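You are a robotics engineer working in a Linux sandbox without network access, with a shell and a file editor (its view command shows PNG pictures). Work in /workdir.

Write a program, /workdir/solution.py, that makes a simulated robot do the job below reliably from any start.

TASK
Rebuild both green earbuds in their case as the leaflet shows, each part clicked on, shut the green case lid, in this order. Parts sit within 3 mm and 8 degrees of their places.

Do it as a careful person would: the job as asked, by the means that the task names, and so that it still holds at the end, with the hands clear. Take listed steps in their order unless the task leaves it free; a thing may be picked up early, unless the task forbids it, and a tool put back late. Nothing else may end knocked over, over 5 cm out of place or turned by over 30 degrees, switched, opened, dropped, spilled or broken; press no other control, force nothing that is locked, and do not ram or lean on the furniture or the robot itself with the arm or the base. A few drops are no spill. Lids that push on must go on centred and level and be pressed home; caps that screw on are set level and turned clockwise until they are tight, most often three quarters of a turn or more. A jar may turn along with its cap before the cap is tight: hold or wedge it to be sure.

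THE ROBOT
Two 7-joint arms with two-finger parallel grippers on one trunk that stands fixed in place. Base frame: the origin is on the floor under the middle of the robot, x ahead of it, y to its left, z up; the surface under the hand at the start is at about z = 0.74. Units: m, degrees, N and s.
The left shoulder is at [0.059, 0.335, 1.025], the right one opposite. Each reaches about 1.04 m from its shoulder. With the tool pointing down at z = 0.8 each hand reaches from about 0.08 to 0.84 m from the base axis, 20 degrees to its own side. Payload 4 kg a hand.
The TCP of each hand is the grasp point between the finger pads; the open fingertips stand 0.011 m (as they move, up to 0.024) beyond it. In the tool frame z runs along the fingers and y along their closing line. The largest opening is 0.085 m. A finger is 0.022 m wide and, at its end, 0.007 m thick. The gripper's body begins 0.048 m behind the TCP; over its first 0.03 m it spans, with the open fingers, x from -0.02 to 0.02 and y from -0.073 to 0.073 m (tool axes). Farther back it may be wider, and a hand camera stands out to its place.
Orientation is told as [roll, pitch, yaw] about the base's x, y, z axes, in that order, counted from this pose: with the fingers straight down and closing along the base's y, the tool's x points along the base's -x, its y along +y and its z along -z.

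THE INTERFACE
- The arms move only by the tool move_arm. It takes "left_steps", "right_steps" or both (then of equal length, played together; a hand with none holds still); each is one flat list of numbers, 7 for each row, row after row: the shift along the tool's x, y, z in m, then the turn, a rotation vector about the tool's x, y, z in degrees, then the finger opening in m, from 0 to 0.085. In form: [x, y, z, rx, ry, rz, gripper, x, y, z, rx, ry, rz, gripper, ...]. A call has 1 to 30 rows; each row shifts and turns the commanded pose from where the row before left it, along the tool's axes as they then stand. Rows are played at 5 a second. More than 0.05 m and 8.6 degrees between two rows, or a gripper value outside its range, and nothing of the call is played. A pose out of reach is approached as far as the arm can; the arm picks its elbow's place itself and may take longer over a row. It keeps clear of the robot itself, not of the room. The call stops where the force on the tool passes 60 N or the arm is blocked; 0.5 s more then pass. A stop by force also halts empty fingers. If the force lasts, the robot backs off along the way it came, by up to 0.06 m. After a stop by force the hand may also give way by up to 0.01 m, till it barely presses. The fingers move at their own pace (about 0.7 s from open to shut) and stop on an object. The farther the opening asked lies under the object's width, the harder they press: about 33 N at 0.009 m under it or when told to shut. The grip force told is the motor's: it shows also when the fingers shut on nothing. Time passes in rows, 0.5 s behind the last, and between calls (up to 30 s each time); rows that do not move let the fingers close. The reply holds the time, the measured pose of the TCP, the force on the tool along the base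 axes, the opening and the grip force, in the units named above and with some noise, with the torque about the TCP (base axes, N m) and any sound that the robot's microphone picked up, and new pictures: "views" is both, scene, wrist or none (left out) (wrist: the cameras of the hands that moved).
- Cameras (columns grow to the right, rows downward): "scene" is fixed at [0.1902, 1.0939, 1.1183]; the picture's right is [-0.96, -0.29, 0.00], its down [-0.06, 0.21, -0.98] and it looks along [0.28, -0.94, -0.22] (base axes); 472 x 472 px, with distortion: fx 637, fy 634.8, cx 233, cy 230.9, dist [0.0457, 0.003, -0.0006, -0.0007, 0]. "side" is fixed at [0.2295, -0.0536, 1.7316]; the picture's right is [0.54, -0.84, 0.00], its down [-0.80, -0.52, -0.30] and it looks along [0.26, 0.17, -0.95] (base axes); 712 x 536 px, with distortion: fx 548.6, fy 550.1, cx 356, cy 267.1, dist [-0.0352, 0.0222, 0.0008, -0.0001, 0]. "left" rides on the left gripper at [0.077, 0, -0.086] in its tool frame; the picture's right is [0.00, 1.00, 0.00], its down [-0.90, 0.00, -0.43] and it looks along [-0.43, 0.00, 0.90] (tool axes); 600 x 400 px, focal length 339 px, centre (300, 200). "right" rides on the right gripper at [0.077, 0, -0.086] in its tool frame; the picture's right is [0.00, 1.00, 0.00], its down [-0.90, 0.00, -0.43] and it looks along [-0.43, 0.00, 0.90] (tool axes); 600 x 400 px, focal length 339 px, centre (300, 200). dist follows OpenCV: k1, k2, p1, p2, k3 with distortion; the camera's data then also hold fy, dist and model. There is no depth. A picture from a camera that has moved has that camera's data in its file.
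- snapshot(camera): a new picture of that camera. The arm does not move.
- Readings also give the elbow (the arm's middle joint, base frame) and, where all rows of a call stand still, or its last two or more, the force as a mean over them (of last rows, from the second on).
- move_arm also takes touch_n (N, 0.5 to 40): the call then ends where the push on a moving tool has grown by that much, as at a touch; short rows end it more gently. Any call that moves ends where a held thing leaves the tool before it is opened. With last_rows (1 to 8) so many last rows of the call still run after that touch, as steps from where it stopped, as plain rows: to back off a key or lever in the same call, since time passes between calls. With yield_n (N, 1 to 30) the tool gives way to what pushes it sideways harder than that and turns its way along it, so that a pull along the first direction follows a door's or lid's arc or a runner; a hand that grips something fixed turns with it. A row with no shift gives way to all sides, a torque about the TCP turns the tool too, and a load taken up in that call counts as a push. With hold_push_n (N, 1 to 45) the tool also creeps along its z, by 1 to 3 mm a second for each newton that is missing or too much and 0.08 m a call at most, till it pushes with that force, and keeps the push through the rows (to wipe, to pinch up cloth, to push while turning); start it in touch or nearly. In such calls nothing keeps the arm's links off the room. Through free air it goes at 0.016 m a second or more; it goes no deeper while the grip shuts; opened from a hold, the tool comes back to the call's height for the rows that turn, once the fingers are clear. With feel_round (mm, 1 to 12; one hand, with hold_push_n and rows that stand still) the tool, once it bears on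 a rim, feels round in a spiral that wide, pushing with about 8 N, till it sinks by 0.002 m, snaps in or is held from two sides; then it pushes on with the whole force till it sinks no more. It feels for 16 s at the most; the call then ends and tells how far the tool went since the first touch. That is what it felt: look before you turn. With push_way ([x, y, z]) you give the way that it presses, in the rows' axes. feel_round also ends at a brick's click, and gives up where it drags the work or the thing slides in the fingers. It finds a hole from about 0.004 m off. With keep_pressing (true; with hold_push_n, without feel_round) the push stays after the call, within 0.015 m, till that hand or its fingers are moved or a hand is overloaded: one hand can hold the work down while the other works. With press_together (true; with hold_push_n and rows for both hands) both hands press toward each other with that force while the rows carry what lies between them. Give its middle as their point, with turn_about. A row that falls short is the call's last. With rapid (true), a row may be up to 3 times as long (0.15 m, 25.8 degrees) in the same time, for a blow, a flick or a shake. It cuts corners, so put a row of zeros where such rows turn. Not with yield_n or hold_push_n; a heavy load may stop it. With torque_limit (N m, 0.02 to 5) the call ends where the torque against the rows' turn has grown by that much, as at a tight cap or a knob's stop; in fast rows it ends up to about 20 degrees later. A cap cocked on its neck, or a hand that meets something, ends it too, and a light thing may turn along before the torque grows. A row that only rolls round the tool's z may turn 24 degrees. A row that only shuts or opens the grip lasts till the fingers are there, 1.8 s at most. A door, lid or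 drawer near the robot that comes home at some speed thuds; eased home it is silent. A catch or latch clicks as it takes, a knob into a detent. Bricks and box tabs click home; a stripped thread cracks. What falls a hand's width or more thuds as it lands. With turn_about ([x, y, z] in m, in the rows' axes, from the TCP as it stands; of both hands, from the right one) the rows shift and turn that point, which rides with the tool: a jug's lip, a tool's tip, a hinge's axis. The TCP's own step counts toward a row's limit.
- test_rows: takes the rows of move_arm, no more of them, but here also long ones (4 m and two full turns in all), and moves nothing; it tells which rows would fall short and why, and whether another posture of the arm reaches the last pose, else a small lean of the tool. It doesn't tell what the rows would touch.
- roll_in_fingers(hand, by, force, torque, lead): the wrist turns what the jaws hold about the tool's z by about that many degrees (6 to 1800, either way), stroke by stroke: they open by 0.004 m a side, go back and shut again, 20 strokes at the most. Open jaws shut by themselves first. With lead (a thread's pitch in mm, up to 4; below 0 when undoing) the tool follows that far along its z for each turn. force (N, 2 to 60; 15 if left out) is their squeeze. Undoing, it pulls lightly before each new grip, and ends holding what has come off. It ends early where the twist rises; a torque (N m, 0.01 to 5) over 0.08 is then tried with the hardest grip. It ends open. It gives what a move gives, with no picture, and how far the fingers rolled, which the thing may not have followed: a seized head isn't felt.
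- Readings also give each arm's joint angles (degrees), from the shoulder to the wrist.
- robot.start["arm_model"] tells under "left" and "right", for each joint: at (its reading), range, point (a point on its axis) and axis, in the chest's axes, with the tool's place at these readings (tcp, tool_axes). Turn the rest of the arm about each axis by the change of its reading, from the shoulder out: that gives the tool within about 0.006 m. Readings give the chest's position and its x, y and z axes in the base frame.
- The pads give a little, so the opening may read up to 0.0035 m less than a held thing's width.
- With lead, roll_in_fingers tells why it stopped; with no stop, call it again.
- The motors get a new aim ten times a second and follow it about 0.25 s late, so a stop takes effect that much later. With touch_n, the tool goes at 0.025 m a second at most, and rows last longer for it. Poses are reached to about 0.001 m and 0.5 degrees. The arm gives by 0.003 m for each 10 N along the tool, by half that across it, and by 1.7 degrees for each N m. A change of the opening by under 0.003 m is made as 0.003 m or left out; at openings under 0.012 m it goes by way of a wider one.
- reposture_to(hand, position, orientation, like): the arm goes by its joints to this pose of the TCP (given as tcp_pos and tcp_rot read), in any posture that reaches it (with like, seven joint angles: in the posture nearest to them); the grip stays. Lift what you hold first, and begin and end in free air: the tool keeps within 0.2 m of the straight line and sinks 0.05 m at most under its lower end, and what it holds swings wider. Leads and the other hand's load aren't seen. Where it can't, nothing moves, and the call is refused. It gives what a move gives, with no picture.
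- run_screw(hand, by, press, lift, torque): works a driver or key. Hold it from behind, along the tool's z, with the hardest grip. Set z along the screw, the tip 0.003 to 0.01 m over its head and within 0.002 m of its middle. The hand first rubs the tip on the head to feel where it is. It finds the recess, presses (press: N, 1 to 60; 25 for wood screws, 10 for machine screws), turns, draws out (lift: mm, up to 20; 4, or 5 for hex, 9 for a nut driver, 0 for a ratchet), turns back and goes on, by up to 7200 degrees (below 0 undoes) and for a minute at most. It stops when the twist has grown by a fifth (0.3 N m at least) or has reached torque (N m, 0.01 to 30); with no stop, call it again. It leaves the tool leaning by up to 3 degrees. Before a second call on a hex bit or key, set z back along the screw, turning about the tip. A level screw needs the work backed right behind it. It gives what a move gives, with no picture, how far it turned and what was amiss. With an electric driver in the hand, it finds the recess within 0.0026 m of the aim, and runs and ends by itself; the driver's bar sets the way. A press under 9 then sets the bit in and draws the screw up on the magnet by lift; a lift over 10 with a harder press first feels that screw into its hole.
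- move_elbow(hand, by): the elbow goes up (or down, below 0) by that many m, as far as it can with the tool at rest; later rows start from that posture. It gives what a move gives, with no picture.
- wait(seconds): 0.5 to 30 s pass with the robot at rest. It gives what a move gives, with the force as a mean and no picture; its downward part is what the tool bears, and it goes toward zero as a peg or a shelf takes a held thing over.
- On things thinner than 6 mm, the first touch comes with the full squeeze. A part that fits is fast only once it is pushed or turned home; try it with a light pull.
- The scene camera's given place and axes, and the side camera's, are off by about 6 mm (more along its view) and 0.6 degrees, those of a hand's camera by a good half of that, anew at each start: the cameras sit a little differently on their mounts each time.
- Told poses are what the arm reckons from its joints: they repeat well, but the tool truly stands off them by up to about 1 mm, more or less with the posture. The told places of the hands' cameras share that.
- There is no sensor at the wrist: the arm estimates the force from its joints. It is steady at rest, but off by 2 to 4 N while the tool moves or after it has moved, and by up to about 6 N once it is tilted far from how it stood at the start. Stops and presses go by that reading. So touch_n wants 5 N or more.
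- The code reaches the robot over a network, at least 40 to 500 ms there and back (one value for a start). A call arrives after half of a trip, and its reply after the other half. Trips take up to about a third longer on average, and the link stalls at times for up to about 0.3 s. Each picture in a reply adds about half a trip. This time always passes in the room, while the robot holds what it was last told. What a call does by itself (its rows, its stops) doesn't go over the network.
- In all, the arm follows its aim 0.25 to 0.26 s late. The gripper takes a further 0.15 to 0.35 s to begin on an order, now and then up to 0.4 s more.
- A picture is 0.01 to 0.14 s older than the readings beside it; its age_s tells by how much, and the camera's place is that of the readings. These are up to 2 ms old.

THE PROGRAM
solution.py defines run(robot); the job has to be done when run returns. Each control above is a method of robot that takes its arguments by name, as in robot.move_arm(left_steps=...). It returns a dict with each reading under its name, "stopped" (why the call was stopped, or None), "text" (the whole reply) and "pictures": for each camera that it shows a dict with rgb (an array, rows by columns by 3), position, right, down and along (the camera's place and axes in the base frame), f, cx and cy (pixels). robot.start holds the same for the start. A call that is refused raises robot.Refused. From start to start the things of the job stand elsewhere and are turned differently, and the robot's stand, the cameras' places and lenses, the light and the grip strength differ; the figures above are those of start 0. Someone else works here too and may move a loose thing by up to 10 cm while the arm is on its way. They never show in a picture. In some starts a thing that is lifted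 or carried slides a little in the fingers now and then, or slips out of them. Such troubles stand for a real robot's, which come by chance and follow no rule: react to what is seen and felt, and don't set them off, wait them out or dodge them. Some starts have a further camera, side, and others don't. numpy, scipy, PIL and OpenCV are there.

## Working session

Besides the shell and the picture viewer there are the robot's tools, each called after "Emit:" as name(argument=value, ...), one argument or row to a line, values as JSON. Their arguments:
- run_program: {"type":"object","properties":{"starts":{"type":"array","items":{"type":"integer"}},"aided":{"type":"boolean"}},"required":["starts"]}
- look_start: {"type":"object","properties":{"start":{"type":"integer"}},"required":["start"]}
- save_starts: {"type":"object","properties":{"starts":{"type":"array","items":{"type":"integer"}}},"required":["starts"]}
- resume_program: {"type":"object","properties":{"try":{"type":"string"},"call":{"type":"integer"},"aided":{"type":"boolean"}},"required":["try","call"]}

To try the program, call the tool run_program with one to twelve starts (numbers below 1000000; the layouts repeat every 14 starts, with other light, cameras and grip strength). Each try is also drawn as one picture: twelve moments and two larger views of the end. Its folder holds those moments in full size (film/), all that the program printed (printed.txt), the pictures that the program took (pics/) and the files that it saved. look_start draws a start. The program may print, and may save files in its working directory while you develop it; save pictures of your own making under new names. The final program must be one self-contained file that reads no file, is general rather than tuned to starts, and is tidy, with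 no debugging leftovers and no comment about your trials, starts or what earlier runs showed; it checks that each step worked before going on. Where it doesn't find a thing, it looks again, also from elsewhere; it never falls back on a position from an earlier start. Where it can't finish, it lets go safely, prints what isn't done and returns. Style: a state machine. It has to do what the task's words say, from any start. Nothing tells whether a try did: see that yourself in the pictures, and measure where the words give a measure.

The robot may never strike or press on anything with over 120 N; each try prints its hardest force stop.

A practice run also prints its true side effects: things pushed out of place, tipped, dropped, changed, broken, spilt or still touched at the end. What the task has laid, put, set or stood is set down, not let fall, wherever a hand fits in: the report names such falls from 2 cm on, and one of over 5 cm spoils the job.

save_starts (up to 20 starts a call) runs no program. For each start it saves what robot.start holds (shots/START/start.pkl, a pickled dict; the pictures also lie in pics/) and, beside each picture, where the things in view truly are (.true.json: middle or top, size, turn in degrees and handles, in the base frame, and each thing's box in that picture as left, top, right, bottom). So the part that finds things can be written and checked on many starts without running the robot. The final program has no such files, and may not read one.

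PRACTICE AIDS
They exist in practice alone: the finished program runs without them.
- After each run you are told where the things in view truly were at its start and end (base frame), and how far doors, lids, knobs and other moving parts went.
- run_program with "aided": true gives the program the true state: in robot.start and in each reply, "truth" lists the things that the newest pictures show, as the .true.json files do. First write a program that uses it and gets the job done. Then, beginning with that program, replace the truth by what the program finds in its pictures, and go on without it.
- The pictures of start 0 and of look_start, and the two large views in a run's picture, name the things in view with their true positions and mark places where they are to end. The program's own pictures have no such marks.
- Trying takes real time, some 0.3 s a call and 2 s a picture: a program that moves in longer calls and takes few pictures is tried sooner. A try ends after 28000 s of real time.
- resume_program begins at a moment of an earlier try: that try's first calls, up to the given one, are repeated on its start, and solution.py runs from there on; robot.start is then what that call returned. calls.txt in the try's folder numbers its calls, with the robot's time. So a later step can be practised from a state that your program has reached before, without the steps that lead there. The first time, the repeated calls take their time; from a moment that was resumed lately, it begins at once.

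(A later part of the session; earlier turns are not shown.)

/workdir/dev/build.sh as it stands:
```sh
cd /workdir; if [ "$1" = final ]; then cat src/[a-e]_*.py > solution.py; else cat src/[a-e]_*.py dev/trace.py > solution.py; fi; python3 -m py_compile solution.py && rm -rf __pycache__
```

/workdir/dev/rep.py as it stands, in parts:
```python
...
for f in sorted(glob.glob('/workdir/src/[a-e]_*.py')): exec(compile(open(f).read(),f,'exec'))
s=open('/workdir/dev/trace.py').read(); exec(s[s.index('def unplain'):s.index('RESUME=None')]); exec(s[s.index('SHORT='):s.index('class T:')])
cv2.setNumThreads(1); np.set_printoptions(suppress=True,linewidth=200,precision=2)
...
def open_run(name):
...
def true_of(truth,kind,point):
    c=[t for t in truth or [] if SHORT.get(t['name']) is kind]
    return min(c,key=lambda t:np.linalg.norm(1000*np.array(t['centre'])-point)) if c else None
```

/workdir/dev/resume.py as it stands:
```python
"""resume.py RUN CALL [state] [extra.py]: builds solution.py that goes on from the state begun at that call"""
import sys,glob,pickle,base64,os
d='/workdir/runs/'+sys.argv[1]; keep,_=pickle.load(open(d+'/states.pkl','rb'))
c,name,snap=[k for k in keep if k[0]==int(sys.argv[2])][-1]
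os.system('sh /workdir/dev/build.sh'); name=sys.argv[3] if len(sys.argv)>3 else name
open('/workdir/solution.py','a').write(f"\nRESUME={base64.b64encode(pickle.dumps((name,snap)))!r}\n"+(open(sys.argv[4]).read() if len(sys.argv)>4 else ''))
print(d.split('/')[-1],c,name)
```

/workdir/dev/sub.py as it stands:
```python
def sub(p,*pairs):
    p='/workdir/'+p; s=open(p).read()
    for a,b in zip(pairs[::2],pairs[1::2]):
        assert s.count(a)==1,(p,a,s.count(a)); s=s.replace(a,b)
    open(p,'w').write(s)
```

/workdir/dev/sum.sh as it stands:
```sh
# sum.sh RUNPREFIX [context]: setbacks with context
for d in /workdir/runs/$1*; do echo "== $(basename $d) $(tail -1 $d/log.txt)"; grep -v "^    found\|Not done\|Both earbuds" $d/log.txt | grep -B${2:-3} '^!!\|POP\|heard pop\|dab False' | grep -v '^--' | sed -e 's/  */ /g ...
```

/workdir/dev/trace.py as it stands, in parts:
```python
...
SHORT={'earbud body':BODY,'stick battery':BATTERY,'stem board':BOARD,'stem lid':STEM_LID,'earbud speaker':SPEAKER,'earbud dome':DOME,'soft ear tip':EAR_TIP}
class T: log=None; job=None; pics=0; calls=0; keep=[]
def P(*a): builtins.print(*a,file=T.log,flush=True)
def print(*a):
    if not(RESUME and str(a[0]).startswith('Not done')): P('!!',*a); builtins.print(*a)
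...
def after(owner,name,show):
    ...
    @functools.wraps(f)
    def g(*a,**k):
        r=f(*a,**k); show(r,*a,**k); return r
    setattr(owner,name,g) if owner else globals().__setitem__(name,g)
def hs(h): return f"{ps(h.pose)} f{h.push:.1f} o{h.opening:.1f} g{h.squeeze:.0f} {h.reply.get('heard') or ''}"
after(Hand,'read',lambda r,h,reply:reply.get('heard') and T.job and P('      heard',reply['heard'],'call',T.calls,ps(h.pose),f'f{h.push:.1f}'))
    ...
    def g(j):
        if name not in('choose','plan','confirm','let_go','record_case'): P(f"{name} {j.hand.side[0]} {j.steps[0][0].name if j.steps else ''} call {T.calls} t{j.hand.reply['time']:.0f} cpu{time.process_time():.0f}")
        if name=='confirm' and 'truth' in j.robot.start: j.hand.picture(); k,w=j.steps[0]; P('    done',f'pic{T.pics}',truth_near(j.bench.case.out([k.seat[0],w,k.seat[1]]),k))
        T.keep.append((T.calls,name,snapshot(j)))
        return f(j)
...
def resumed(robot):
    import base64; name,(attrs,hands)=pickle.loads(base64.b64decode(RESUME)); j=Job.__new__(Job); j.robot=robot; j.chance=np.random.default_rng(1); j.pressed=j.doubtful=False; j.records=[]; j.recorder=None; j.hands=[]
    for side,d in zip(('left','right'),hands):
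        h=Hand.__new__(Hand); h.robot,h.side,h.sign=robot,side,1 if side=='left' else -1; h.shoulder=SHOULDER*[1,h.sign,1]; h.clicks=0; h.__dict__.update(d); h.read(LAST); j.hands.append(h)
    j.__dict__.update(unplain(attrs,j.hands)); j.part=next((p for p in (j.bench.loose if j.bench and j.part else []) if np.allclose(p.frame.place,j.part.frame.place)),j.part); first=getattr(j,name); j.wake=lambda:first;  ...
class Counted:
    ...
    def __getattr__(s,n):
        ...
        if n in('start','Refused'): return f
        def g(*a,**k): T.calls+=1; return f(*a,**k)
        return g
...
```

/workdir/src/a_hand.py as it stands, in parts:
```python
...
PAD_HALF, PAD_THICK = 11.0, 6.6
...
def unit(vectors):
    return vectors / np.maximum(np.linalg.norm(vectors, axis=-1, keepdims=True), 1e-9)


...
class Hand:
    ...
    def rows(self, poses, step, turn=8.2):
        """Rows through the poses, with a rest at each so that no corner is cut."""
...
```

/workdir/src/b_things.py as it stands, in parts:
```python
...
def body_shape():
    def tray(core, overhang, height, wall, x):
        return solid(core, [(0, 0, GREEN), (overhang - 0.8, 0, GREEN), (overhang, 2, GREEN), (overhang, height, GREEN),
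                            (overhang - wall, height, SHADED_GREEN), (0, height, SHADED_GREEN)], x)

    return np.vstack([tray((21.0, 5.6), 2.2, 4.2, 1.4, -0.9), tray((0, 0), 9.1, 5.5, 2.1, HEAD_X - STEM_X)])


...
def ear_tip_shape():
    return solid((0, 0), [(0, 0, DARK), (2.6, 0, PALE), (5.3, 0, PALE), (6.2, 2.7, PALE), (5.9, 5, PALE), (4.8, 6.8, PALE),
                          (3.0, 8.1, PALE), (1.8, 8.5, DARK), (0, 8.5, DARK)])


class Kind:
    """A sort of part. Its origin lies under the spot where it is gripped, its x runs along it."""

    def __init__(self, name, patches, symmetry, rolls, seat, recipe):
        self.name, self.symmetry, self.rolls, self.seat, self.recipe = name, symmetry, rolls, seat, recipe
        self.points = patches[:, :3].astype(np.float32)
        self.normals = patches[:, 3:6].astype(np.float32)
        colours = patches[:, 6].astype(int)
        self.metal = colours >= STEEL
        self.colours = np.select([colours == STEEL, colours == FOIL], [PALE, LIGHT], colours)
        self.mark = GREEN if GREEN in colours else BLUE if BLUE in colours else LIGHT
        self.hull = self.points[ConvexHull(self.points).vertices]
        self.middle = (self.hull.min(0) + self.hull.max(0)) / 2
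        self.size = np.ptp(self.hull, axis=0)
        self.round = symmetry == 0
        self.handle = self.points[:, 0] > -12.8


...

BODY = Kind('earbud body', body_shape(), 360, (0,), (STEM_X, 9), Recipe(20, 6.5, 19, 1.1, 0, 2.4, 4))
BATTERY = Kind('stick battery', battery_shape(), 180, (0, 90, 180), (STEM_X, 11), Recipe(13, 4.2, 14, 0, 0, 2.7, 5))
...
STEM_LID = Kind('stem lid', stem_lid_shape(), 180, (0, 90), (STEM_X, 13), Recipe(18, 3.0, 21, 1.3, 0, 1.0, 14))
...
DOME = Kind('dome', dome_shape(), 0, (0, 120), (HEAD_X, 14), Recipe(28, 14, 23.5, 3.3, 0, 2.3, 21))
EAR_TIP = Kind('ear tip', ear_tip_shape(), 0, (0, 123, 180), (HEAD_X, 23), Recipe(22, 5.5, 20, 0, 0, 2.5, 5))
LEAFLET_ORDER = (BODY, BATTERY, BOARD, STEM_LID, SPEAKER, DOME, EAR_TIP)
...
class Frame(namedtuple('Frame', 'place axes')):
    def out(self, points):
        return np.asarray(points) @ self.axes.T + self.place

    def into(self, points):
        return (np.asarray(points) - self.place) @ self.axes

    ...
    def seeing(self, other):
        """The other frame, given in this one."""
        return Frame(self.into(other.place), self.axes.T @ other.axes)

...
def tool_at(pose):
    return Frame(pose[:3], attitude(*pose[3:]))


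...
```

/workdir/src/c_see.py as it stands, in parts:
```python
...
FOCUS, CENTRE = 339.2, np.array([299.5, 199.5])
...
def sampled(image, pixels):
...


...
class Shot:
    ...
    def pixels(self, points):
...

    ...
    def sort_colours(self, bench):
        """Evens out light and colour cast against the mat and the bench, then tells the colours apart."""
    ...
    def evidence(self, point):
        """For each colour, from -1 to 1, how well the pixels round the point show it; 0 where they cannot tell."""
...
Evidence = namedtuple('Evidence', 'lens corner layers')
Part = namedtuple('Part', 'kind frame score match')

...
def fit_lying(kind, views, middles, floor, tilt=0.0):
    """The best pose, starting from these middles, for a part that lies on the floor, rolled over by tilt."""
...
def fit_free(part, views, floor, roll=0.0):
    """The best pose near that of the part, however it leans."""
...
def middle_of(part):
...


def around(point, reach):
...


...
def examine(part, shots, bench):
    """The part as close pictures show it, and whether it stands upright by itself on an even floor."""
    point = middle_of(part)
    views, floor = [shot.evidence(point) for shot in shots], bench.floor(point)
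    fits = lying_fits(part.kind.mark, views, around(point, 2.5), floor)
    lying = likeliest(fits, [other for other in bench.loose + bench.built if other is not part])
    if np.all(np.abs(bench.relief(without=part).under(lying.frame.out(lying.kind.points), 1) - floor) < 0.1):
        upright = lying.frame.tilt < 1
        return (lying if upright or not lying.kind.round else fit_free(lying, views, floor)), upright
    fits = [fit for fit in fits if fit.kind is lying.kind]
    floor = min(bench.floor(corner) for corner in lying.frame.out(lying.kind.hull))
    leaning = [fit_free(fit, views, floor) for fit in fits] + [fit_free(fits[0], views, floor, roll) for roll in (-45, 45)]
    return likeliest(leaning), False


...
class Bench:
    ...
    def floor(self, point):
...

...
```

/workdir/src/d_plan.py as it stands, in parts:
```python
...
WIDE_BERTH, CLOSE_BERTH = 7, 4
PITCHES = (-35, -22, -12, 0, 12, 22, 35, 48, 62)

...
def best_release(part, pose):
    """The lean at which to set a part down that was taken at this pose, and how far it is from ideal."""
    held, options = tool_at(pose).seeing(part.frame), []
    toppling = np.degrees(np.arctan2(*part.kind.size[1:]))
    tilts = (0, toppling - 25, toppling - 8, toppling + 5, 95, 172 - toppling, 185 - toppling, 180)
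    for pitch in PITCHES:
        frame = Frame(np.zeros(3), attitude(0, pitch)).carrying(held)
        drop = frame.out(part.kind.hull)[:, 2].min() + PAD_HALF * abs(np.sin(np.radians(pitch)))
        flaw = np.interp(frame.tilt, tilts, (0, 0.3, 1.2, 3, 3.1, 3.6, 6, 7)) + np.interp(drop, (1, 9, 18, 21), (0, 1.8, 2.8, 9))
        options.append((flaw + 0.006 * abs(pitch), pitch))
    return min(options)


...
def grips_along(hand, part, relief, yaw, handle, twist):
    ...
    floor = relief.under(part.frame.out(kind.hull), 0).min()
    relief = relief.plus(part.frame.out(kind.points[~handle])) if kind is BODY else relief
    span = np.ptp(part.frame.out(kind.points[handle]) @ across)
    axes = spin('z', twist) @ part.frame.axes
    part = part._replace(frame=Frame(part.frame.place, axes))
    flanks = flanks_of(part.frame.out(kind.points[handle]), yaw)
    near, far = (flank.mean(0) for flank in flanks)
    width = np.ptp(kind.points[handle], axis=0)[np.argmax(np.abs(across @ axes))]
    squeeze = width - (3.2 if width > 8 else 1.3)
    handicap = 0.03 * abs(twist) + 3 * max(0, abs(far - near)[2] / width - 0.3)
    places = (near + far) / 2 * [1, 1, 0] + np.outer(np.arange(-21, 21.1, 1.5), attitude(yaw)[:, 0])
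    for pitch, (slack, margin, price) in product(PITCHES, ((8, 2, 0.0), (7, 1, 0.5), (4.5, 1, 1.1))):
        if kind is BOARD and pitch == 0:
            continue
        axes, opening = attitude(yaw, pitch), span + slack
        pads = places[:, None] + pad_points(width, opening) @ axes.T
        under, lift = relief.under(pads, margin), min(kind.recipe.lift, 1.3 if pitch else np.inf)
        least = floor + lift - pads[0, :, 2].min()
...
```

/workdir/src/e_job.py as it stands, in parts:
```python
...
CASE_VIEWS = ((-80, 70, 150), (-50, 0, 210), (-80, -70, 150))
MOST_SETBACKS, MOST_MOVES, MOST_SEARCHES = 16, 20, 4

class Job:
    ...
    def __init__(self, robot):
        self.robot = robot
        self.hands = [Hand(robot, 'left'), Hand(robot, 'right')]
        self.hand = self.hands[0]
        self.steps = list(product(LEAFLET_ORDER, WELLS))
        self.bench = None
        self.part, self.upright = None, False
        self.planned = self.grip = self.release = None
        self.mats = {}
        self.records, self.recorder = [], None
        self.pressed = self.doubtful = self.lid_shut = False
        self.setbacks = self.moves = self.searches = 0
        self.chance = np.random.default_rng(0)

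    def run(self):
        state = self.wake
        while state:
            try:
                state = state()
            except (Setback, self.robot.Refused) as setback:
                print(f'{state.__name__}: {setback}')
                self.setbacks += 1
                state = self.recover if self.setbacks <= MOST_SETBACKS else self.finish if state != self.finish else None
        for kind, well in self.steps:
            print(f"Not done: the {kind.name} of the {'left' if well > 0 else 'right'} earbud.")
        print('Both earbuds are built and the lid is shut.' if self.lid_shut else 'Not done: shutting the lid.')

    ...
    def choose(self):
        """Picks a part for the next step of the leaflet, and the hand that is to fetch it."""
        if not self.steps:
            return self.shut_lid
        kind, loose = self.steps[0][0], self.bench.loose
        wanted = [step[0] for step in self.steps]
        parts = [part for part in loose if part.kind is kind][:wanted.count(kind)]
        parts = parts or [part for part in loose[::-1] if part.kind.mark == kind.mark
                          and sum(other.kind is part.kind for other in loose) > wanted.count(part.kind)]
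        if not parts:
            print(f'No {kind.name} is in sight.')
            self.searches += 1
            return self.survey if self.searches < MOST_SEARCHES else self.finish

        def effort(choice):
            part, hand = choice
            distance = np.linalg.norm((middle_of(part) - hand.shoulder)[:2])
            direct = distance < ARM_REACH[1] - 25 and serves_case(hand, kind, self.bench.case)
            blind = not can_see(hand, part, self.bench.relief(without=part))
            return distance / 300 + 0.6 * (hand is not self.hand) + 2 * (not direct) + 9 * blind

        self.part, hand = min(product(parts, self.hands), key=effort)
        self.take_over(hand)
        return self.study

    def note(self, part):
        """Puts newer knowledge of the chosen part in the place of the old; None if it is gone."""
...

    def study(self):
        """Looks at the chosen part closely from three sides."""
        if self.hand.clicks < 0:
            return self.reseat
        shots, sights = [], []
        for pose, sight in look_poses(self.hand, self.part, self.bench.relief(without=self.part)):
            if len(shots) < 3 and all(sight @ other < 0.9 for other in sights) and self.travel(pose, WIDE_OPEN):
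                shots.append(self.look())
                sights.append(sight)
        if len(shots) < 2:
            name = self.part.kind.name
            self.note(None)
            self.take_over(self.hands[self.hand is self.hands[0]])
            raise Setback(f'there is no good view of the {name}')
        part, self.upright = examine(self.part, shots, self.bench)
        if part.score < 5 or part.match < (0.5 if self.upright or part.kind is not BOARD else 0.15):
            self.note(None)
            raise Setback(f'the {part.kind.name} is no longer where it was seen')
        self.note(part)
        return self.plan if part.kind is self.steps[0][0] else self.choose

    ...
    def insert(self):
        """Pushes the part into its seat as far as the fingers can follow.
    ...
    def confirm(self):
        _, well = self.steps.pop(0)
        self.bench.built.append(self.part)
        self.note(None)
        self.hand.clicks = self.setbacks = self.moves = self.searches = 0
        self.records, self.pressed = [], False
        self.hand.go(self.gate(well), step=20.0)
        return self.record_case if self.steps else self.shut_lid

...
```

```bash
cd /workdir; d=runs/055_start2; grep -n "^    found" $d/log.txt | tail -1 | cut -c1-420; python3 - <<'E'
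import os,glob
for f in glob.glob('/workdir/runs/055_start2/pics/*'):
    if int(os.path.basename(f).split('_')[0])>1100: os.remove(f)
E
ls $d/pics | tail -50 | tr '\n' ' '; cat dev/crop.py
```

```text
236:    found eaker[-147   69]1.0; dome[-142 -173]1.0; dome[  36 -112]1.0;  body[ 92 227]0.9; m lid[ 40 153]0.9; m lid[ -12 -158]0.9; ttery[-28  59]0.9;  body[82 68]0.9; ttery[-82 -84]0.8; eaker[-57 -31]0.7; eaker[-58 116]0.7; eaker[-78   7]0.6; board[-28 -59]0.5; board[-42 156]0.3
823_right.json 823_right.png 827_right.json 827_right.png 830_right.json 830_right.png 834_right.json 834_right.png 867_right.json 867_right.png 870_right.json 870_right.png 873_right.json 873_right.png 905_right.json 905_right.png 908_right.json 908_right.png 911_right.json 911_right.png 916_right.json 916_right.png 919_right.json 919_right.png 922_right.json 922_right.png 925_right.json 925_right.png 929_right.json 929_right.png 932_right.json 932_right.png 937_left.json 937_left.png 940_left.json 940_left.png 943_left.json 943_left.png 946_left.json 946_left.png 950_left.json 950_left.png 954_left.json 954_left.png 992_left.json 992_left.png 995_left.json 995_left.png 999_left.json 999_left.png """crop.py RUN n[:x0,y0,w,h] ... -> v/a.png (pictures by the trace's numbers)"""
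import sys,glob,cv2,numpy as np
d='/workdir/runs/'+sys.argv[1]
fs=[f for f in sorted(glob.glob(d+'/pics/*.png'),key=lambda f:int(f.split('/')[-1].split('_')[0])) if not f.split('/')[-1].startswith('000')]
import re; m=re.search(r'pics (\d+)',open(d+'/log.txt').read()[-60:]); fs=fs[-int(m[1]):] if m else fs
ims=[]; box=None
for a in sys.argv[2:]:
    n,*b=a.split(':')
    if b: box=[int(v) for v in b[0].split(',')] if b[0] else None
    im=cv2.imread(fs[int(n)-1])
    if box: x,y,w,h=box; im=cv2.resize(im[y:y+h,x:x+w],(400,int(400*h/w)),interpolation=cv2.INTER_CUBIC)
    cv2.putText(im,n,(4,14),0,0.5,(0,255,255),1); ims.append(im)
W=max(i.shape[1] for i in ims); H=max(i.shape[0] for i in ims); per=1200//W
ims=[cv2.copyMakeBorder(i,0,H-i.shape[0],0,W-i.shape[1],0) for i in ims]
per=min(per,len(ims)); ims+=[ims[0]*0]*(-len(ims)%per)
cv2.imwrite('/workdir/v/a.png',np.vstack([np.hstack(ims[i:i+per]) for i in range(0,len(ims),per)]))
```

```bash
cd /workdir; python3 - <<'E'
import sys; sys.path.insert(0,'dev')
from sub import sub
sub('src/b_things.py',"ear_tip_shape(), 0, (0, 123, 180)","ear_tip_shape(), 0, (0, 122, 90, 180)",
'''    """A sort of part. Its origin lies under the spot where it is gripped, its x runs along it."""
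''','''    """A sort of part. Its origin lies under the spot where it is gripped, its x runs along it.

    Rolls are the tilts at which it can lie on a floor: upright first, then best on its side.
    """
''',"body_shape(), 360, (0,)","body_shape(), 360, (0,)")
sub('src/c_see.py','''        upright = lying.frame.tilt < 1
        return (lying if upright or not lying.kind.round else fit_free(lying, views, floor)), upright
''','''        return lying, lying.frame.tilt < 1
''')
sub('src/d_plan.py',"PITCHES = (-35, -22, -12, 0, 12, 22, 35, 48, 62)","PITCHES = (-44, -35, -22, -12, 0, 12, 22, 35, 48, 58, 66)",
'''    held, options = tool_at(pose).seeing(part.frame), []
    toppling = np.degrees(np.arctan2(*part.kind.size[1:]))
    tilts = (0, toppling - 25, toppling - 8, toppling + 5, 95, 172 - toppling, 185 - toppling, 180)
''','''    kind, held, options = part.kind, tool_at(pose).seeing(part.frame), []
''','''        drop = frame.out(part.kind.hull)[:, 2].min() + PAD_HALF * abs(np.sin(np.radians(pitch)))
        flaw = np.interp(frame.tilt, tilts, (0, 0.3, 1.2, 3, 3.1, 3.6, 6, 7)) + np.interp(drop, (1, 9, 18, 21), (0, 1.8, 2.8, 9))
        options.append((flaw + 0.006 * abs(pitch), pitch))
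''','''        drop = frame.out(kind.hull)[:, 2].min() + PAD_HALF * abs(np.sin(np.radians(pitch)))
        footing = np.ptp(kind.hull[:, :2] @ unit(frame.axes[2, :2] + 1e-6))
        toppling = np.degrees(np.arctan2(footing, kind.size[2]))
        flaw = np.interp(frame.tilt, (0, toppling - 25, toppling - 5, toppling + 5, 180), (0, 0.3, 1.2, 6, 8))
        if toppling < 70:
            flaw = min(flaw, 3 + 0.1 * abs(frame.tilt - kind.rolls[1]))
        options.append((flaw + np.interp(drop, (1, 9, 18, 21), (0, 1.8, 2.8, 9)) + 0.006 * abs(pitch), pitch))
''',"    squeeze = width - (3.2 if width > 8 else 1.3)\n","    squeeze = width - (4.5 if kind is EAR_TIP else 3.2 if width > 8 else 1.3)\n")
sub('src/e_job.py',"MOST_SETBACKS, MOST_MOVES, MOST_SEARCHES = 16, 20, 4","MOST_STATES, MOST_SETBACKS, MOST_MOVES, MOST_SEARCHES = 150, 14, 16, 4    # for one step of the leaflet",
"        self.setbacks = self.moves = self.searches = 0\n        self.chance","        self.states = self.setbacks = self.moves = self.searches = 0\n        self.chance",
'''            try:
                state = state()
''','''            self.states += 1
            if self.states > MOST_STATES or self.setbacks > MOST_SETBACKS:
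                state = self.finish
            try:
                state = state()
''',"state = self.recover if self.setbacks <= MOST_SETBACKS else self.finish if state != self.finish else None","state = self.recover if state != self.finish else None",
"self.hand.clicks = self.setbacks = self.moves = self.searches = 0","self.hand.clicks = self.states = self.setbacks = self.moves = self.searches = 0",
'''        parts = parts or [part for part in loose[::-1] if part.kind.mark == kind.mark
                          and sum(other.kind is part.kind for other in loose) > wanted.count(part.kind)]
''','''        parts = parts or [part for part in loose if part.kind.mark == kind.mark and not part.studied
                          and sum(other.kind is part.kind for other in loose) > wanted.count(part.kind)][-1:]
''',"        self.note(part)\n        return self.plan if part.kind","        self.note(part._replace(studied=True))\n        return self.plan if part.kind")
sub('src/c_see.py',"Part = namedtuple('Part', 'kind frame score match')","Part = namedtuple('Part', 'kind frame score match studied', defaults=[False])")
sub('dev/trace.py',"        def g(*a,**k): T.calls+=1; return f(*a,**k)","""        def g(*a,**k):
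            T.calls+=1
            if T.calls>T.limit or T.pics>T.limit/7: raise RuntimeError('harness limit')
            return f(*a,**k)""","class T: log=None;","class T: limit=3000; log=None;",
"j.pressed=j.doubtful=False;","j.pressed=j.doubtful=False; j.states=0;")
E
grep -n "rolls" src/*.py | cut -c1-170
```

```text
src/b_things.py:146:    def __init__(self, name, patches, symmetry, rolls, seat, recipe):
src/b_things.py:147:        self.name, self.symmetry, self.rolls, self.seat, self.recipe = name, symmetry, rolls, seat, recipe
src/c_see.py:359:    return [fit_lying(kind, views, middles, floor, roll) for kind in LEAFLET_ORDER if kind.mark == mark for roll in kind.rolls]
src/c_see.py:417:    angles = np.c_[chance.choice(kind.rolls + (0, 0), count), np.zeros(count), case.yaw + chance.uniform(-180, 180, count)]
src/d_plan.py:171:            flaw = min(flaw, 3 + 0.1 * abs(frame.tilt - kind.rolls[1]))
```

```bash
cd /workdir; (cat dev/x_flip.py; echo "T.limit=2600; FLIPS=[(EAR_TIP,150),(BOARD,150),(BATTERY,150),(DOME,100),(SPEAKER,150),(EAR_TIP,150),(STEM_LID,150),(BODY,150)]") > /tmp/x.py; python3 dev/resume.py 046_start2 68 experiment /tmp/x.py
```

```text
046_start2 68 experiment
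```

Emit:
resume_program(
  try="046_start2",
  call=68,
  aided=true,
)

```text
start 2: the program ran to its end; ended at 2349 s after 1626 calls; force stops 0; side effects: none; picture: runs/056_start2/film.png
truly, at the start (base frame, m): earbud body middle [0.639, 0.098, 0.745], turned -34.0 degrees; earbud body middle [0.65, 0.257, 0.742], turned 164.0 degrees; stick battery middle [0.531, 0.089, 0.746], turned -69.0 degrees; stem board middle [0.516, 0.186, 0.745], turned -78.0 degrees; stem lid middle [0.599, 0.182, 0.747], turned -104.0 degrees; earbud speaker middle [0.412, 0.099, 0.743], turned 166.0 degrees; earbud dome middle [0.594, -0.082, 0.751], turned 101.0 degrees; soft ear tip middle [0.397, 0.156, 0.744], turned -42.0 degrees; stick battery middle [0.477, -0.054, 0.746], turned -82.0 degrees; stem board middle [0.531, -0.029, 0.746], turned -108.0 degrees; stem lid middle [0.546, -0.127, 0.747], turned -85.0 degrees; earbud speaker middle [0.591, -0.232, 0.743], turned -107.0 degrees; earbud dome middle [0.417, -0.143, 0.747], turned 17.0 degrees; soft ear tip middle [0.495, 0.114, 0.748], turned -8.0 degrees; green case lid middle [0.611, 0.03, 0.777], turned to 106.0 degrees (shut 0.0, open 106.0); green earbud case middle [0.558, 0.03, 0.748], turned -90.0 degrees
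truly, at the end (base frame, m): earbud body middle [0.639, 0.098, 0.745], turned -34.0 degrees; earbud body middle [0.417, 0.042, 0.742], turned 138.0 degrees; stick battery middle [0.526, 0.09, 0.746], turned -70.0 degrees; stem board middle [0.515, 0.187, 0.745], turned -80.0 degrees; stem lid middle [0.498, -0.116, 0.747], turned 170.0 degrees; earbud speaker middle [0.481, 0.09, 0.747], turned -145.0 degrees; earbud dome middle [0.594, -0.082, 0.751], turned 101.0 degrees; soft ear tip middle [0.495, 0.031, 0.748], turned -109.0 degrees; stick battery middle [0.477, -0.054, 0.746], turned -82.0 degrees; stem board middle [0.491, 0.06, 0.745], turned 26.0 degrees; stem lid middle [0.546, -0.127, 0.747], turned -85.0 degrees; earbud speaker middle [0.591, -0.232, 0.743], turned -107.0 degrees; earbud dome middle [0.498, -0.013, 0.751], turned 101.0 degrees; soft ear tip middle [0.508, -0.056, 0.748], turned 31.0 degrees; green case lid middle [0.611, 0.03, 0.777], turned to 106.0 degrees (shut 0.0, open 106.0); green earbud case middle [0.558, 0.03, 0.748], turned -90.0 degrees
truly, parts that move: green case lid turns from 0 (shut) to 106 (open) degrees: 106 at the start, 106 to 106 on the way, 106 at the end
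```

```bash
cd /workdir; d=$(ls -d runs/* | tail -1); echo $d; grep "^R\|Trace\|Error" $d/log.txt | cut -c1-120; tail -1 $d/log.txt
```

```text
runs/056_start2
R dn r tip t0 ['T0'] p0>58 plan58 drop0.0
R UP r tip t180 ['T0'] p0>58 plan122 drop0.0
R up 1 y-19.0 T0
R dn board t0 ['T0'] p66>-44 plan110 drop0.0
R !! the fingers missed the stem board
R dn board t34 ['T32'] p-22>66 plan122 drop16.3
R UP board t180 ['T180'] p58>-44 plan78 drop0.0
R UP board t180 ['T0'] p58>-44 plan78 drop0.0
R !! the fingers missed the stem board
R up 2.5 y-80.0 T0
R dn ttery t1 ['T0'] p-44>66 plan110 drop1.5
R !! the fingers missed the stick battery
R dn ttery t3 ['T0'] p66>-44 plan110 drop-0.0
R !! the fingers missed the stick battery
R dn ttery t0 ['T0'] p-44>66 plan110 drop0.5
R !! the part slipped from the fingers
R up 0 y-70.0 T0
R !! the dome is no longer where it was seen
R dn dome t0 ['T0'] p48>-12 plan60 drop0.0
R !! the dome is no longer where it was seen
R dn dome t0 ['T0'] p48>-12 plan60 drop0.0
R UP dome t120 ['T131'] p-12>66 plan42 drop0.0
R UP dome t120 ['T131'] p-22>66 plan32 drop0.0
R up 2 y101.0 T0
R dn eaker t0 ['T0'] p66>-22 plan88 drop3.6
R dn eaker t90 ['T90'] p0>58 plan148 drop1.6
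R dn eaker t0 ['T0'] p66>-22 plan88 drop3.8
R dn eaker t90 ['T90'] p-44>12 plan146 drop1.0
R up 0 -145.0 T0
R dn r tip t0 ['T0'] p0>58 plan58 drop0.0
R dn r tip t0 ['T0'] p0>58 plan58 drop0.0
R !! the fingers did not come down on the floor
R dn r tip t0 ['T0'] p58>0 plan58 drop0.0
R UP r tip t90 ['T89'] p0>66 plan24 drop0.6
R up 1 -109.0 T0
R dn m lid t0 ['T0'] p-44>66 plan110 drop0.0
R !! the fingers missed the stem lid
R dn m lid t0 ['T0'] p-44>66 plan110 drop1.6
R dn m lid t0 ['T180'] p-44>66 plan110 drop0.0
R !! the fingers missed the stem lid
R up 0 70.0 T180
R !! there is no good view of the earbud body
R dn  body t0 ['T0'] p-35>66 plan101 drop0.0
R dn  body t0 ['T180'] p66>-44 plan110 drop0.0
R dn  body t0 ['T0'] p66>-44 plan110 drop0.0
R up 0 38.0 T180
end call 1626 cpu 193 pics 242
```

```bash
cd /workdir; grep -v "^    found\|touch\|jaws\|^set_down\|^grasp\|^recover\|^study\|fallen\|^inspect\|^survey\|grip " runs/056_start2/log.txt | sed -e 's/  */ /g; s/ cpu[0-9]*//; s/\[ /[/g; s/| true [a-z ]*/|/' | grep "seen" | cut -c1-130
```

```text
 seen ear tip [-161.7 125.5 4.2] y0 t0 s97 m0.99 True 3 pic3 |[-162.3 125.4 4. ] y-42.0 T0
 seen ear tip [-59.4 -8.7 8.2] y0 t180 s72 m0.75 False 3 pic6 |[-59.3 -9.6 8. ] y-119.0 T0
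 seen ear tip [-61. -6. 8.2] y-0 t0 s95 m0.99 True 3 pic9 |[-61.3 -6.6 8. ] y-19.0 T0
 seen stem board [-42.3 156.3 5.1] y102 t0 s62 m0.84 True 3 pic12 |[-43.3 155.4 5. ] y-78.0 T0
 seen stem board [-26.6 -58.9 7.2] y72 t34 s66 m0.86 False 3 pic27 |[-27.1 -59. 6. ] y-108.0 T32
 seen stem board [-60.4 27.5 5.1] y149 t180 s103 m0.99 False 3 pic30 |[-61.1 28. 5. ] y-31.0 T180
 seen stem board [-70.7 28.2 5.1] y-177 t180 s26 m0.34 False 3 pic33 |[-70.1 28. 5. ] y2.0 T0
 seen stem board [-44.4 156.8 5.1] y100 t0 s57 m0.77 True 3 pic48 |[-44.3 156.4 5. ] y-80.0 T0
 seen stick battery [-28.3 58.7 6.6] y111 t1 s80 m0.90 False 3 pic51 |[-28.3 58.4 6. ] y-69.0 T0
 seen stick battery [-29.9 63.1 6.3] y106 t3 s82 m0.91 False 3 pic66 |[-30.3 62.4 6. ] y-74.0 T0
 seen stick battery [-30. 59.9 6. ] y104 t0 s80 m0.89 True 3 pic81 |[-30.3 59.4 6. ] y-76.0 T0
 seen stick battery [-32.6 60.4 6. ] y110 t0 s82 m0.92 True 3 pic96 |[-33.3 59.4 6. ] y-70.0 T0
 seen dome [-140.6 -172.6 6.2] y-0 t0 s82 m0.34 True 3 pic99 |[-234.1 -157. 7. ] y18.0 T0
R !! the dome is no longer where it was seen
 seen dome [-234. -157.4 6.2] y-0 t0 s233 m0.99 True 3 pic114 |[-234.1 -157. 7. ] y18.0 T0
 seen dome [-56.2 -48.2 10.2] y0 t0 s157 m-0.26 True 3 pic117 |[-49.1 -50. 11. ] y14.0 T0
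R !! the dome is no longer where it was seen
 seen dome [-49.7 -49.8 10.2] y-0 t0 s201 m0.93 True 3 pic132 |[-50.3 -50.6 11. ] y14.0 T0
 seen dome [-67.7 -49.8 11.2] y81 t120 s131 m0.62 False 3 pic135 |[-73.3 -49.6 10. ] y-26.0 T131
 seen dome [-61. -43.8 11.2] y19 t120 s191 m0.94 False 3 pic138 |[-61.3 -45.6 10. ] y-91.0 T131
 seen dome [-60.3 -43.1 10.2] y0 t0 s201 m0.94 True 3 pic141 |[-61.3 -43.6 11. ] y101.0 T0
 seen speaker [-146.7 69.1 3.2] y-0 t0 s77 m1.00 True 3 pic144 |[-147.3 68.4 3. ] y166.0 T0
 seen speaker [-81.2 60.2 10.1] y93 t90 s29 m0.71 False 3 pic147 |[-81.3 59.4 10. ] y90.0 T90
 seen speaker [-78. 61.9 7.2] y0 t0 s71 m0.97 True 3 pic150 |[-78.3 61.4 7. ] y100.0 T0
 seen speaker [-82.2 60. 10.1] y91 t90 s30 m0.72 False 3 pic153 |[-82.3 59.4 10. ] y-92.0 T90
 seen speaker [-77.9 59.8 7.2] y0 t0 s71 m0.98 True 3 pic156 |[-78.3 59.4 7. ] y-145.0 T0
 seen ear tip [-63.9 84.7 8.2] y0 t0 s94 m0.99 True 3 pic159 |[-64.3 83.4 8. ] y-8.0 T0
 seen ear tip [-50.2 -86.3 8.2] y0 t0 s93 m0.98 True 3 pic162 |[-51.3 -86.6 8. ] y31.0 T0
 seen ear tip [-60.9 -6. 8.2] y0 t0 s91 m0.98 True 3 pic177 |[-61.3 -6.6 8. ] y-19.0 T0
 seen ear tip [-63.6 -6.7 10.1] y-68 t90 s83 m0.95 False 3 pic180 |[-65.3 -7.6 10. ] y112.0 T89
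 seen ear tip [-63.1 0.5 8.2] y-0 t0 s95 m1.00 True 3 pic183 |[-64.3 0.4 8. ] y-109.0 T0
 seen stem lid [40.4 152.6 7. ] y76 t0 s204 m1.00 True 3 pic186 |[39.7 151.4 7. ] y-104.0 T0
 seen stem lid [39. 157.6 7. ] y76 t0 s203 m0.99 True 3 pic201 |[37.7 156.4 7. ] y-104.0 T0
 seen stem lid [-72.7 -146. 7. ] y155 t0 s186 m0.89 True 3 pic204 |[-73.3 -146.6 7. ] y156.0 T180
 seen stem lid [-59.9 -145.6 7. ] y-11 t0 s164 m0.77 True 2 pic218 |[-61.3 -146.6 7. ] y170.0 T180
 seen earbud body [91.6 226.8 2.8] y-15 t0 s409 m0.94 True 3 pic233 |[90.7 226.4 2. ] y164.0 T0
 seen earbud body [-143.9 17.6 2.8] y-58 t0 s318 m0.70 True 3 pic236 |[-144.3 17.4 2. ] y121.0 T180
 seen earbud body [-9.1 145.2 6.8] y3 t0 s407 m0.89 True 3 pic239 |[-10.3 144.4 7. ] y-176.0 T0
 seen earbud body [-140.9 11.6 2.8] y-41 t0 s364 m0.80 True 3 pic242 |[-142.3 11.4 2. ] y138.0 T180
```

```bash
cd /workdir; grep -A7 "grip .* p66 o\|grip .* p-44 o\|grip .* p58 o" runs/056_start2/log.txt | grep "grip \|touch\|jaws\|^R" | sed -e 's/  */ /g; s/ cpu[0-9]*//; s/\[ /[/g; s/floor 744.0//; s/->.*//' | awk '/grip/{n=0} {n++; if(n<=4||/!!/) printf "%s |", $0} n==4{print ""}' | sed -e 's/ plan[0-9]*//; s/\[.T[0-9]*.\]//' | grep -v "r tip\|eaker" | cut -c1-230
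```

```text
 grip left [-42.5 151.8 14. ] y267 p66 o18.9 sq4.6  held [-7.3 -0. 8.2]  |R dn board t0  p66>-44 drop0.0 | touch [-42.6 151.8 14.7] y267 p66 f3.2 o18.3 g0  | jaws 4.6 [-42.6 150.8 14.5] y267 p66 f5.0 o5.1 g0  |
R !! the fingers missed the stem board | grip right [-61.7 28.3 13.3] y-211 p58 o13.9 sq4.6  held [-5.2 -0. 5. ]  |R UP board t180  p58>-44 drop0.0 | touch [-61.5 28.7 13.1] y-211 p58 f2.6 o14.0 g0  | jaws 4.6 [-61.7 29. 13.1] y-2
 grip right [-70.7 28.2 13.3] y-177 p58 o13.9 sq4.6  held [-6. -0. 3.7]  |R UP board t180  p58>-44 drop0.0 | touch [-70.6 28.5 13.1] y-177 p58 f4.1 o14.0 g0  | jaws 4.6 [-71.1 29.3 13. ] y-177 p58 f3.2 o3.9 g0  |
R !! the fingers missed the stem board | grip left [-28.4 58.7 11.6] y81 p-44 o23.0 sq4.5  held [4.9 -0. 5.1]  |R dn ttery t1  p-44>66 drop1.5 | touch [-28.1 58.2 12.1] y81 p-44 f2.2 o22.6 g0  | jaws 4.5 [-27.4 57. 12.1] y81 p-44 
R !! the fingers missed the stick battery | grip left [-32.2 66.9 15.1] y121 p66 o18.0 sq4.5 floor None held [-8.1 -0.1 8.5]  |R dn ttery t3  p66>-44 drop-0.0 | jaws 4.5 [-32.7 66.9 14.4] y121 p66 f5.0 o3.5 g0  |R !! the fingers m
 grip left [-30. 58.4 12.3] y89 p-44 o18.8 sq4.5 floor None held [4.7 0. 7. ]  |R dn ttery t0  p-44>66 drop0.5 | jaws 4.5 [-30. 57.8 12.3] y88 p-44 f3.9 o5.1 g4  |R !! the part slipped from the fingers |
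 grip left [39.4 151.6 12.9] y46 p-44 o26.7 sq6.1  held [5.2 -0. 7.4]  |R dn m lid t0  p-44>66 drop0.0 | touch [39.4 151.3 11.3] y46 p-44 f5.9 o26.5 g0  | jaws 6.1 [39.3 151.6 13.2] y46 p-44 f2.4 o6.6 g1  |
R !! the fingers missed the stem lid | grip left [39.8 159. 12.9] y61 p-44 o22.3 sq6.1  held [7.4 -0. 5.3]  |R dn m lid t0  p-44>66 drop1.6 | touch [40.6 159.1 11.9] y61 p-44 f4.9 o21.8 g0  | jaws 6.1 [40. 159.2 14.1] y62 p-44 f3.
 grip left [-72.8 -146. 12.9] y-10 p-44 o22.3 sq6.1  held [6.1 0. 6.5]  |R dn m lid t0  p-44>66 drop0.0 | touch [-73.3 -146.3 11.7] y-9 p-44 f3.5 o21.8 g0  | jaws 6.1 [-72.7 -146.1 13. ] y-9 p-44 f1.4 o5.9 g0  |
R !! the fingers missed the stem lid | grip left [-150.5 22.1 11.1] y90 p66 o26.2 sq15.0 floor 740.0 held [-5. -11.9 16.2]  |R dn body t0  p66>-44 drop0.0 | touch [-150.8 21.8 10. ] y90 p66 f4.7 o26.9 g0  | jaws 15.0 [-150.5 22.4 
 grip left [-16.4 147.5 15.1] y210 p66 o26.2 sq15.0  held [-4.5 10. 17.3]  |R dn body t0  p66>-44 drop0.0 | touch [-16.1 146.9 14.2] y210 p66 f4.4 o25.7 g0  | jaws 15.0 [-16.4 147.9 16. ] y210 p66 f1.5 o17.5 g7  |
```

```bash
cd /workdir; cat > dev/f1.py <<'E'
from rep import *
def go(r):
    keep,fits,u,H=open_run(r); out=[]
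    for tag,o,truth in fits:
        if tag=='examine' and o[0][0][1][1] in('stem lid','earbud body'):
            (part,shots,bench),res=u(o)
            for s in shots: s.sort_colours(bench)
            p=middle_of(res[0]); views=[s.evidence(p) for s in shots]; k=res[0].kind
            if k not in(BODY,STEM_LID): continue
            a,b=(fit_lying(k,views,around(p,2.5),bench.floor(p),roll) for roll in(0,180)); t=true_of(truth,k,p)
            out.append(f"{k.name[-3:]}{'' if t is None else t['tilt']}{'' if res[1] else '~'}:{a.score:.0f}/{b.score/a.score:.2f}")
    return r+' '+' '.join(out)
if __name__=='__main__':
    from concurrent.futures import ProcessPoolExecutor as Pool
    for l in Pool(2).map(go,sys.argv[1:]): print(l)
E
timeout 500 python3 dev/f1.py 056_start2 046_start2 046_start4 046_start3 050_start15 050_start5 050_start0 050_start49 050_start36; python3 dev/crop.py 056_start2 185:60,20,200,133 202: 203:350,20,200,133 231:60,20,200,133 234: 235:350,20,200,133
```

```text
056_start2 lid0:204/0.99 lid0:203/1.00 lid180:186/0.97 lid180:164/0.96 ody0:409/0.97 ody180:318/0.99 ody0:407/0.94 ody180:364/1.00
046_start2 ody0:440/0.97 ody10~:375/0.92 ody0:358/0.95 lid0:205/1.00 lid0:195/0.99concurrent.futures.process._RemoteTraceback: 
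"""
Traceback (most recent call last):
  File "/workdir/dev/f1.py", line 11, in go
    out.append(f"{k.name[-3:]}{'' if t is None else t['tilt']}{'' if res[1] else '~'}:{a.score:.0f}/{b.score/a.score:.2f}")
                                                                                                     ~~~~~~~^~~~~~~~
ZeroDivisionError: float division by zero
"""

The above exception was the direct cause of the following exception:

Traceback (most recent call last):
  File "/workdir/dev/f1.py", line 15, in <module>
    for l in Pool(2).map(go,sys.argv[1:]): print(l)
             ~~~~~~~~~~~^^^^^^^^^^^^^^^^^
ZeroDivisionError: float division by zero
```

View /workdir/v/a.png

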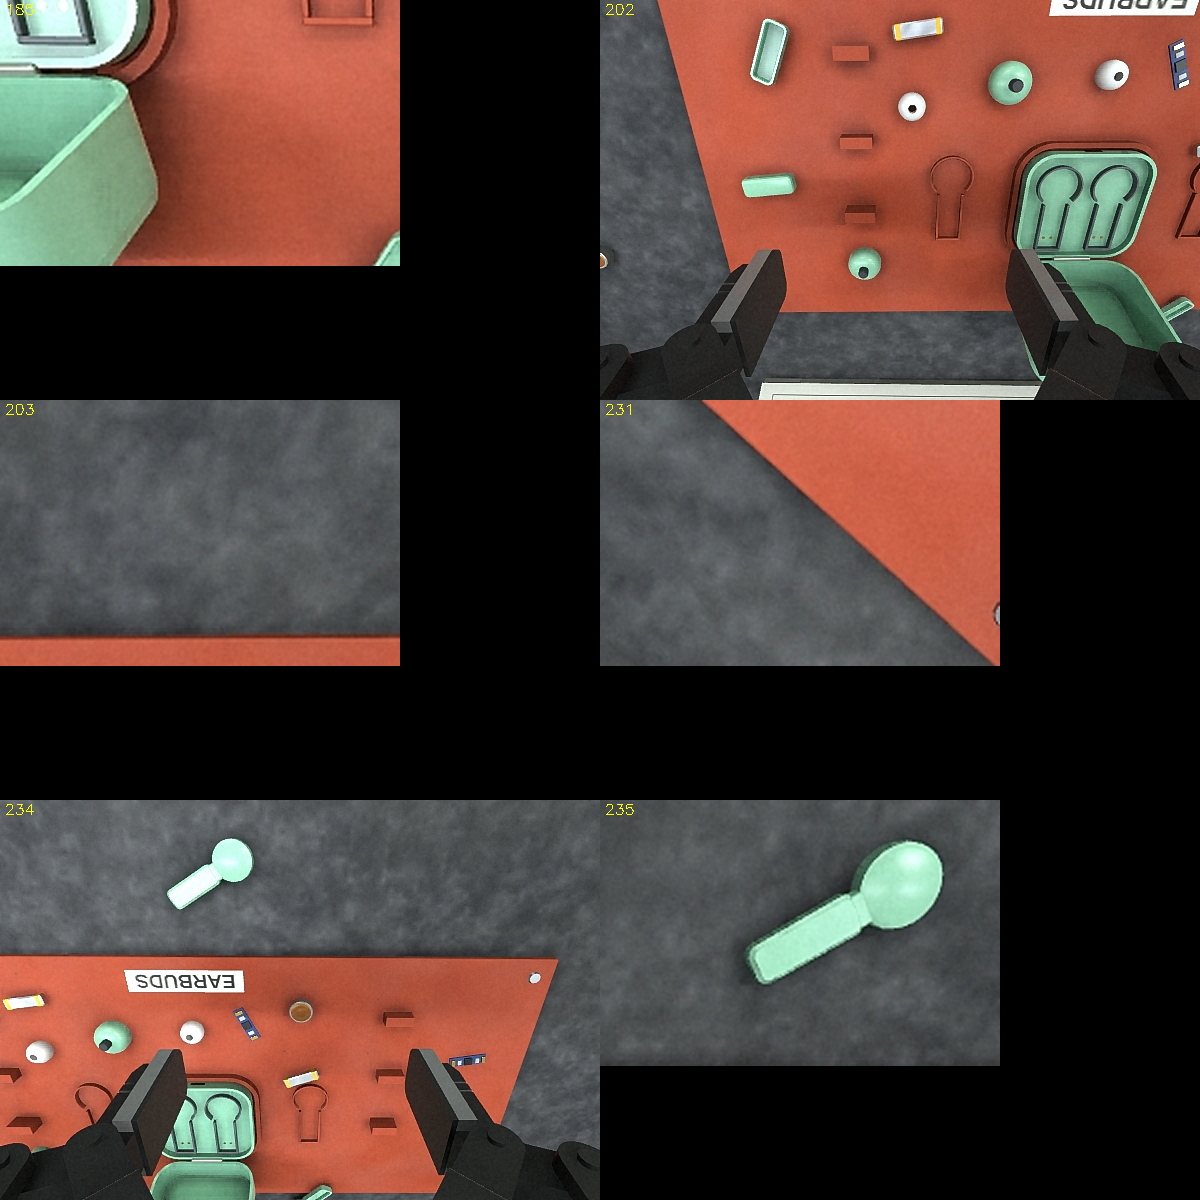

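```bash
cd /workdir; cat > dev/f1.py <<'E'
from rep import *
def rough(part,shots):
    k=part.kind; pts=k.points[(unit(k.normals)[:,2]>0.9)]*[1,0.8,1]; out=[]
    for s in shots:
        v=np.log(sampled(s.rgb[...,1].copy(),s.pixels(part.frame.out(pts))[None])[0]+5); out.append(np.ptp(np.percentile(v,[8,92])))
    return out
def go(r):
    keep,fits,u,H=open_run(r); out=[]
    for tag,o,truth in fits:
        if tag=='examine' and o[0][0][1][1] in('stem lid','earbud body'):
            (part,shots,bench),res=u(o); p=res[0]
            if p.kind not in(BODY,STEM_LID) or p.match<0.5: continue
            t=true_of(truth,p.kind,middle_of(p))
            out.append(f"{p.kind.name[-3:]}{'' if t is None else t['tilt']}{'' if res[1] else '~'}:"+'/'.join(f'{100*x:.0f}' for x in rough(p,shots)))
    return r+' '+' '.join(out)
if __name__=='__main__':
    from concurrent.futures import ProcessPoolExecutor as Pool
    for l in Pool(2).map(go,sys.argv[1:]): print(l)
E
timeout 500 python3 dev/f1.py 056_start2 046_start2 046_start4 046_start3 050_start15 050_start5 050_start0 050_start49 050_start36 050_start6
cat > dev/f2.py <<'E'
from rep import *
keep,fits,u,H=open_run(sys.argv[1]); ex=[f for f in fits if f[0]=='examine']; rows=[]
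for i in eval(sys.argv[2]):
    (part,shots,bench),res=u(ex[i][1])
    for s in shots: s.sort_colours(bench)
    p,up=examine(part,shots,bench); m=middle_of(p); t=true_of(ex[i][2],p.kind,m); print(i,p.kind.name,bench.case.into(m),round(p.frame.yaw),round(p.frame.tilt),round(p.score),round(p.match,2),t and (bench.case.into(1000*np.array(t['centre'])),t['yaw'],t['tilt'])); row=[]
    for s in shots:
        c=s.pixels(m); h=int(FOCUS*(p.kind.size[0]*.5+6)/np.linalg.norm(s.lens.place-m))
        cut=lambda im:cv2.resize(cv2.getRectSubPix(np.clip(im,0,255).astype(np.uint8),(2*h,2*h),tuple(map(float,c))),(200,200),interpolation=cv2.INTER_CUBIC)[...,::-1].copy()
        e=cut(s.even); P=p.frame.out(p.kind.points); vis=(p.kind.normals@p.frame.axes.T)@(s.lens.place-m)>0
        for q,col in zip(((s.pixels(P)-c)*100/h+100)[vis],p.kind.colours[vis]): cv2.circle(e,tuple(map(int,q)),1,[(0,255,0),(0,120,0),(0,200,255),(255,0,0),(255,255,255),(0,0,0),(255,255,0),(128,128,128)][col],-1)
        row+=[cut(s.even),e]
    rows.append(np.hstack(row+[row[0]*0]*(6-len(row))))
cv2.imwrite('/workdir/v/a.png',np.vstack(rows))
E
python3 dev/f2.py 056_start2 "[20,22]"
```

```text
056_start2 lid0:1/13/6 lid0:1/12/5 lid180:55/22/41 lid180:54/62 ody0:46/72/45 ody180:2/10/18 ody0:35/43/35 ody180:2/13/24
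046_start2 ody0:44/39/46 ody10~:35/50/63 ody0:34/39/39 lid0:1/12/5 lid0:1/6/1
046_start4 ody0~:47/46/64 ody0:49/36/44 ody0:37/37/51 lid0:13/12/4 lid0:12/11/8
046_start3 ody0:38/44/42 ody0:39/35/84 ody0:53/51/41 lid0:12/7/18 lid9~:5/6/21 lid8~:6/6/21 lid0:7/10/18
050_start15 ody:40/45/47 ody:37/43/36 lid:11/10/15 lid:11/4/9
050_start5 ody:55/44/62 ody:40/40/37 ody~:48/56/38 ody:53/51/37 ody:42/37/46 lid:12/11/19 lid:15/15/3 lid:15/15/4
050_start0 ody:46/40/48 ody:43/42/42 lid:14/15/10 lid:14/4/17
050_start49 ody:53/36/52 ody:48/39/54 lid:13/9/6 lid:6/11/12 lid:12/9/23
050_start36 ody:45/33/46 ody:39/42/45 lid:13/12/7 lid~:13/7/8 lid:12/10/15
050_start6 ody:35/43/35 ody:25/34/43 ody:27/32/45 ody:28/33/43 ody:33/33/44 ody:34/33/46
20 speaker [-81.25  60.81  10.43] 92 103 30 0.79 (array([-80.07,  60.02,  10.  ]), 90.0, 90)
22 speaker [-80.98  60.69  10.09] 91 90 30 0.72 (array([-81.07,  60.02,  10.  ]), -92.0, 90)
```

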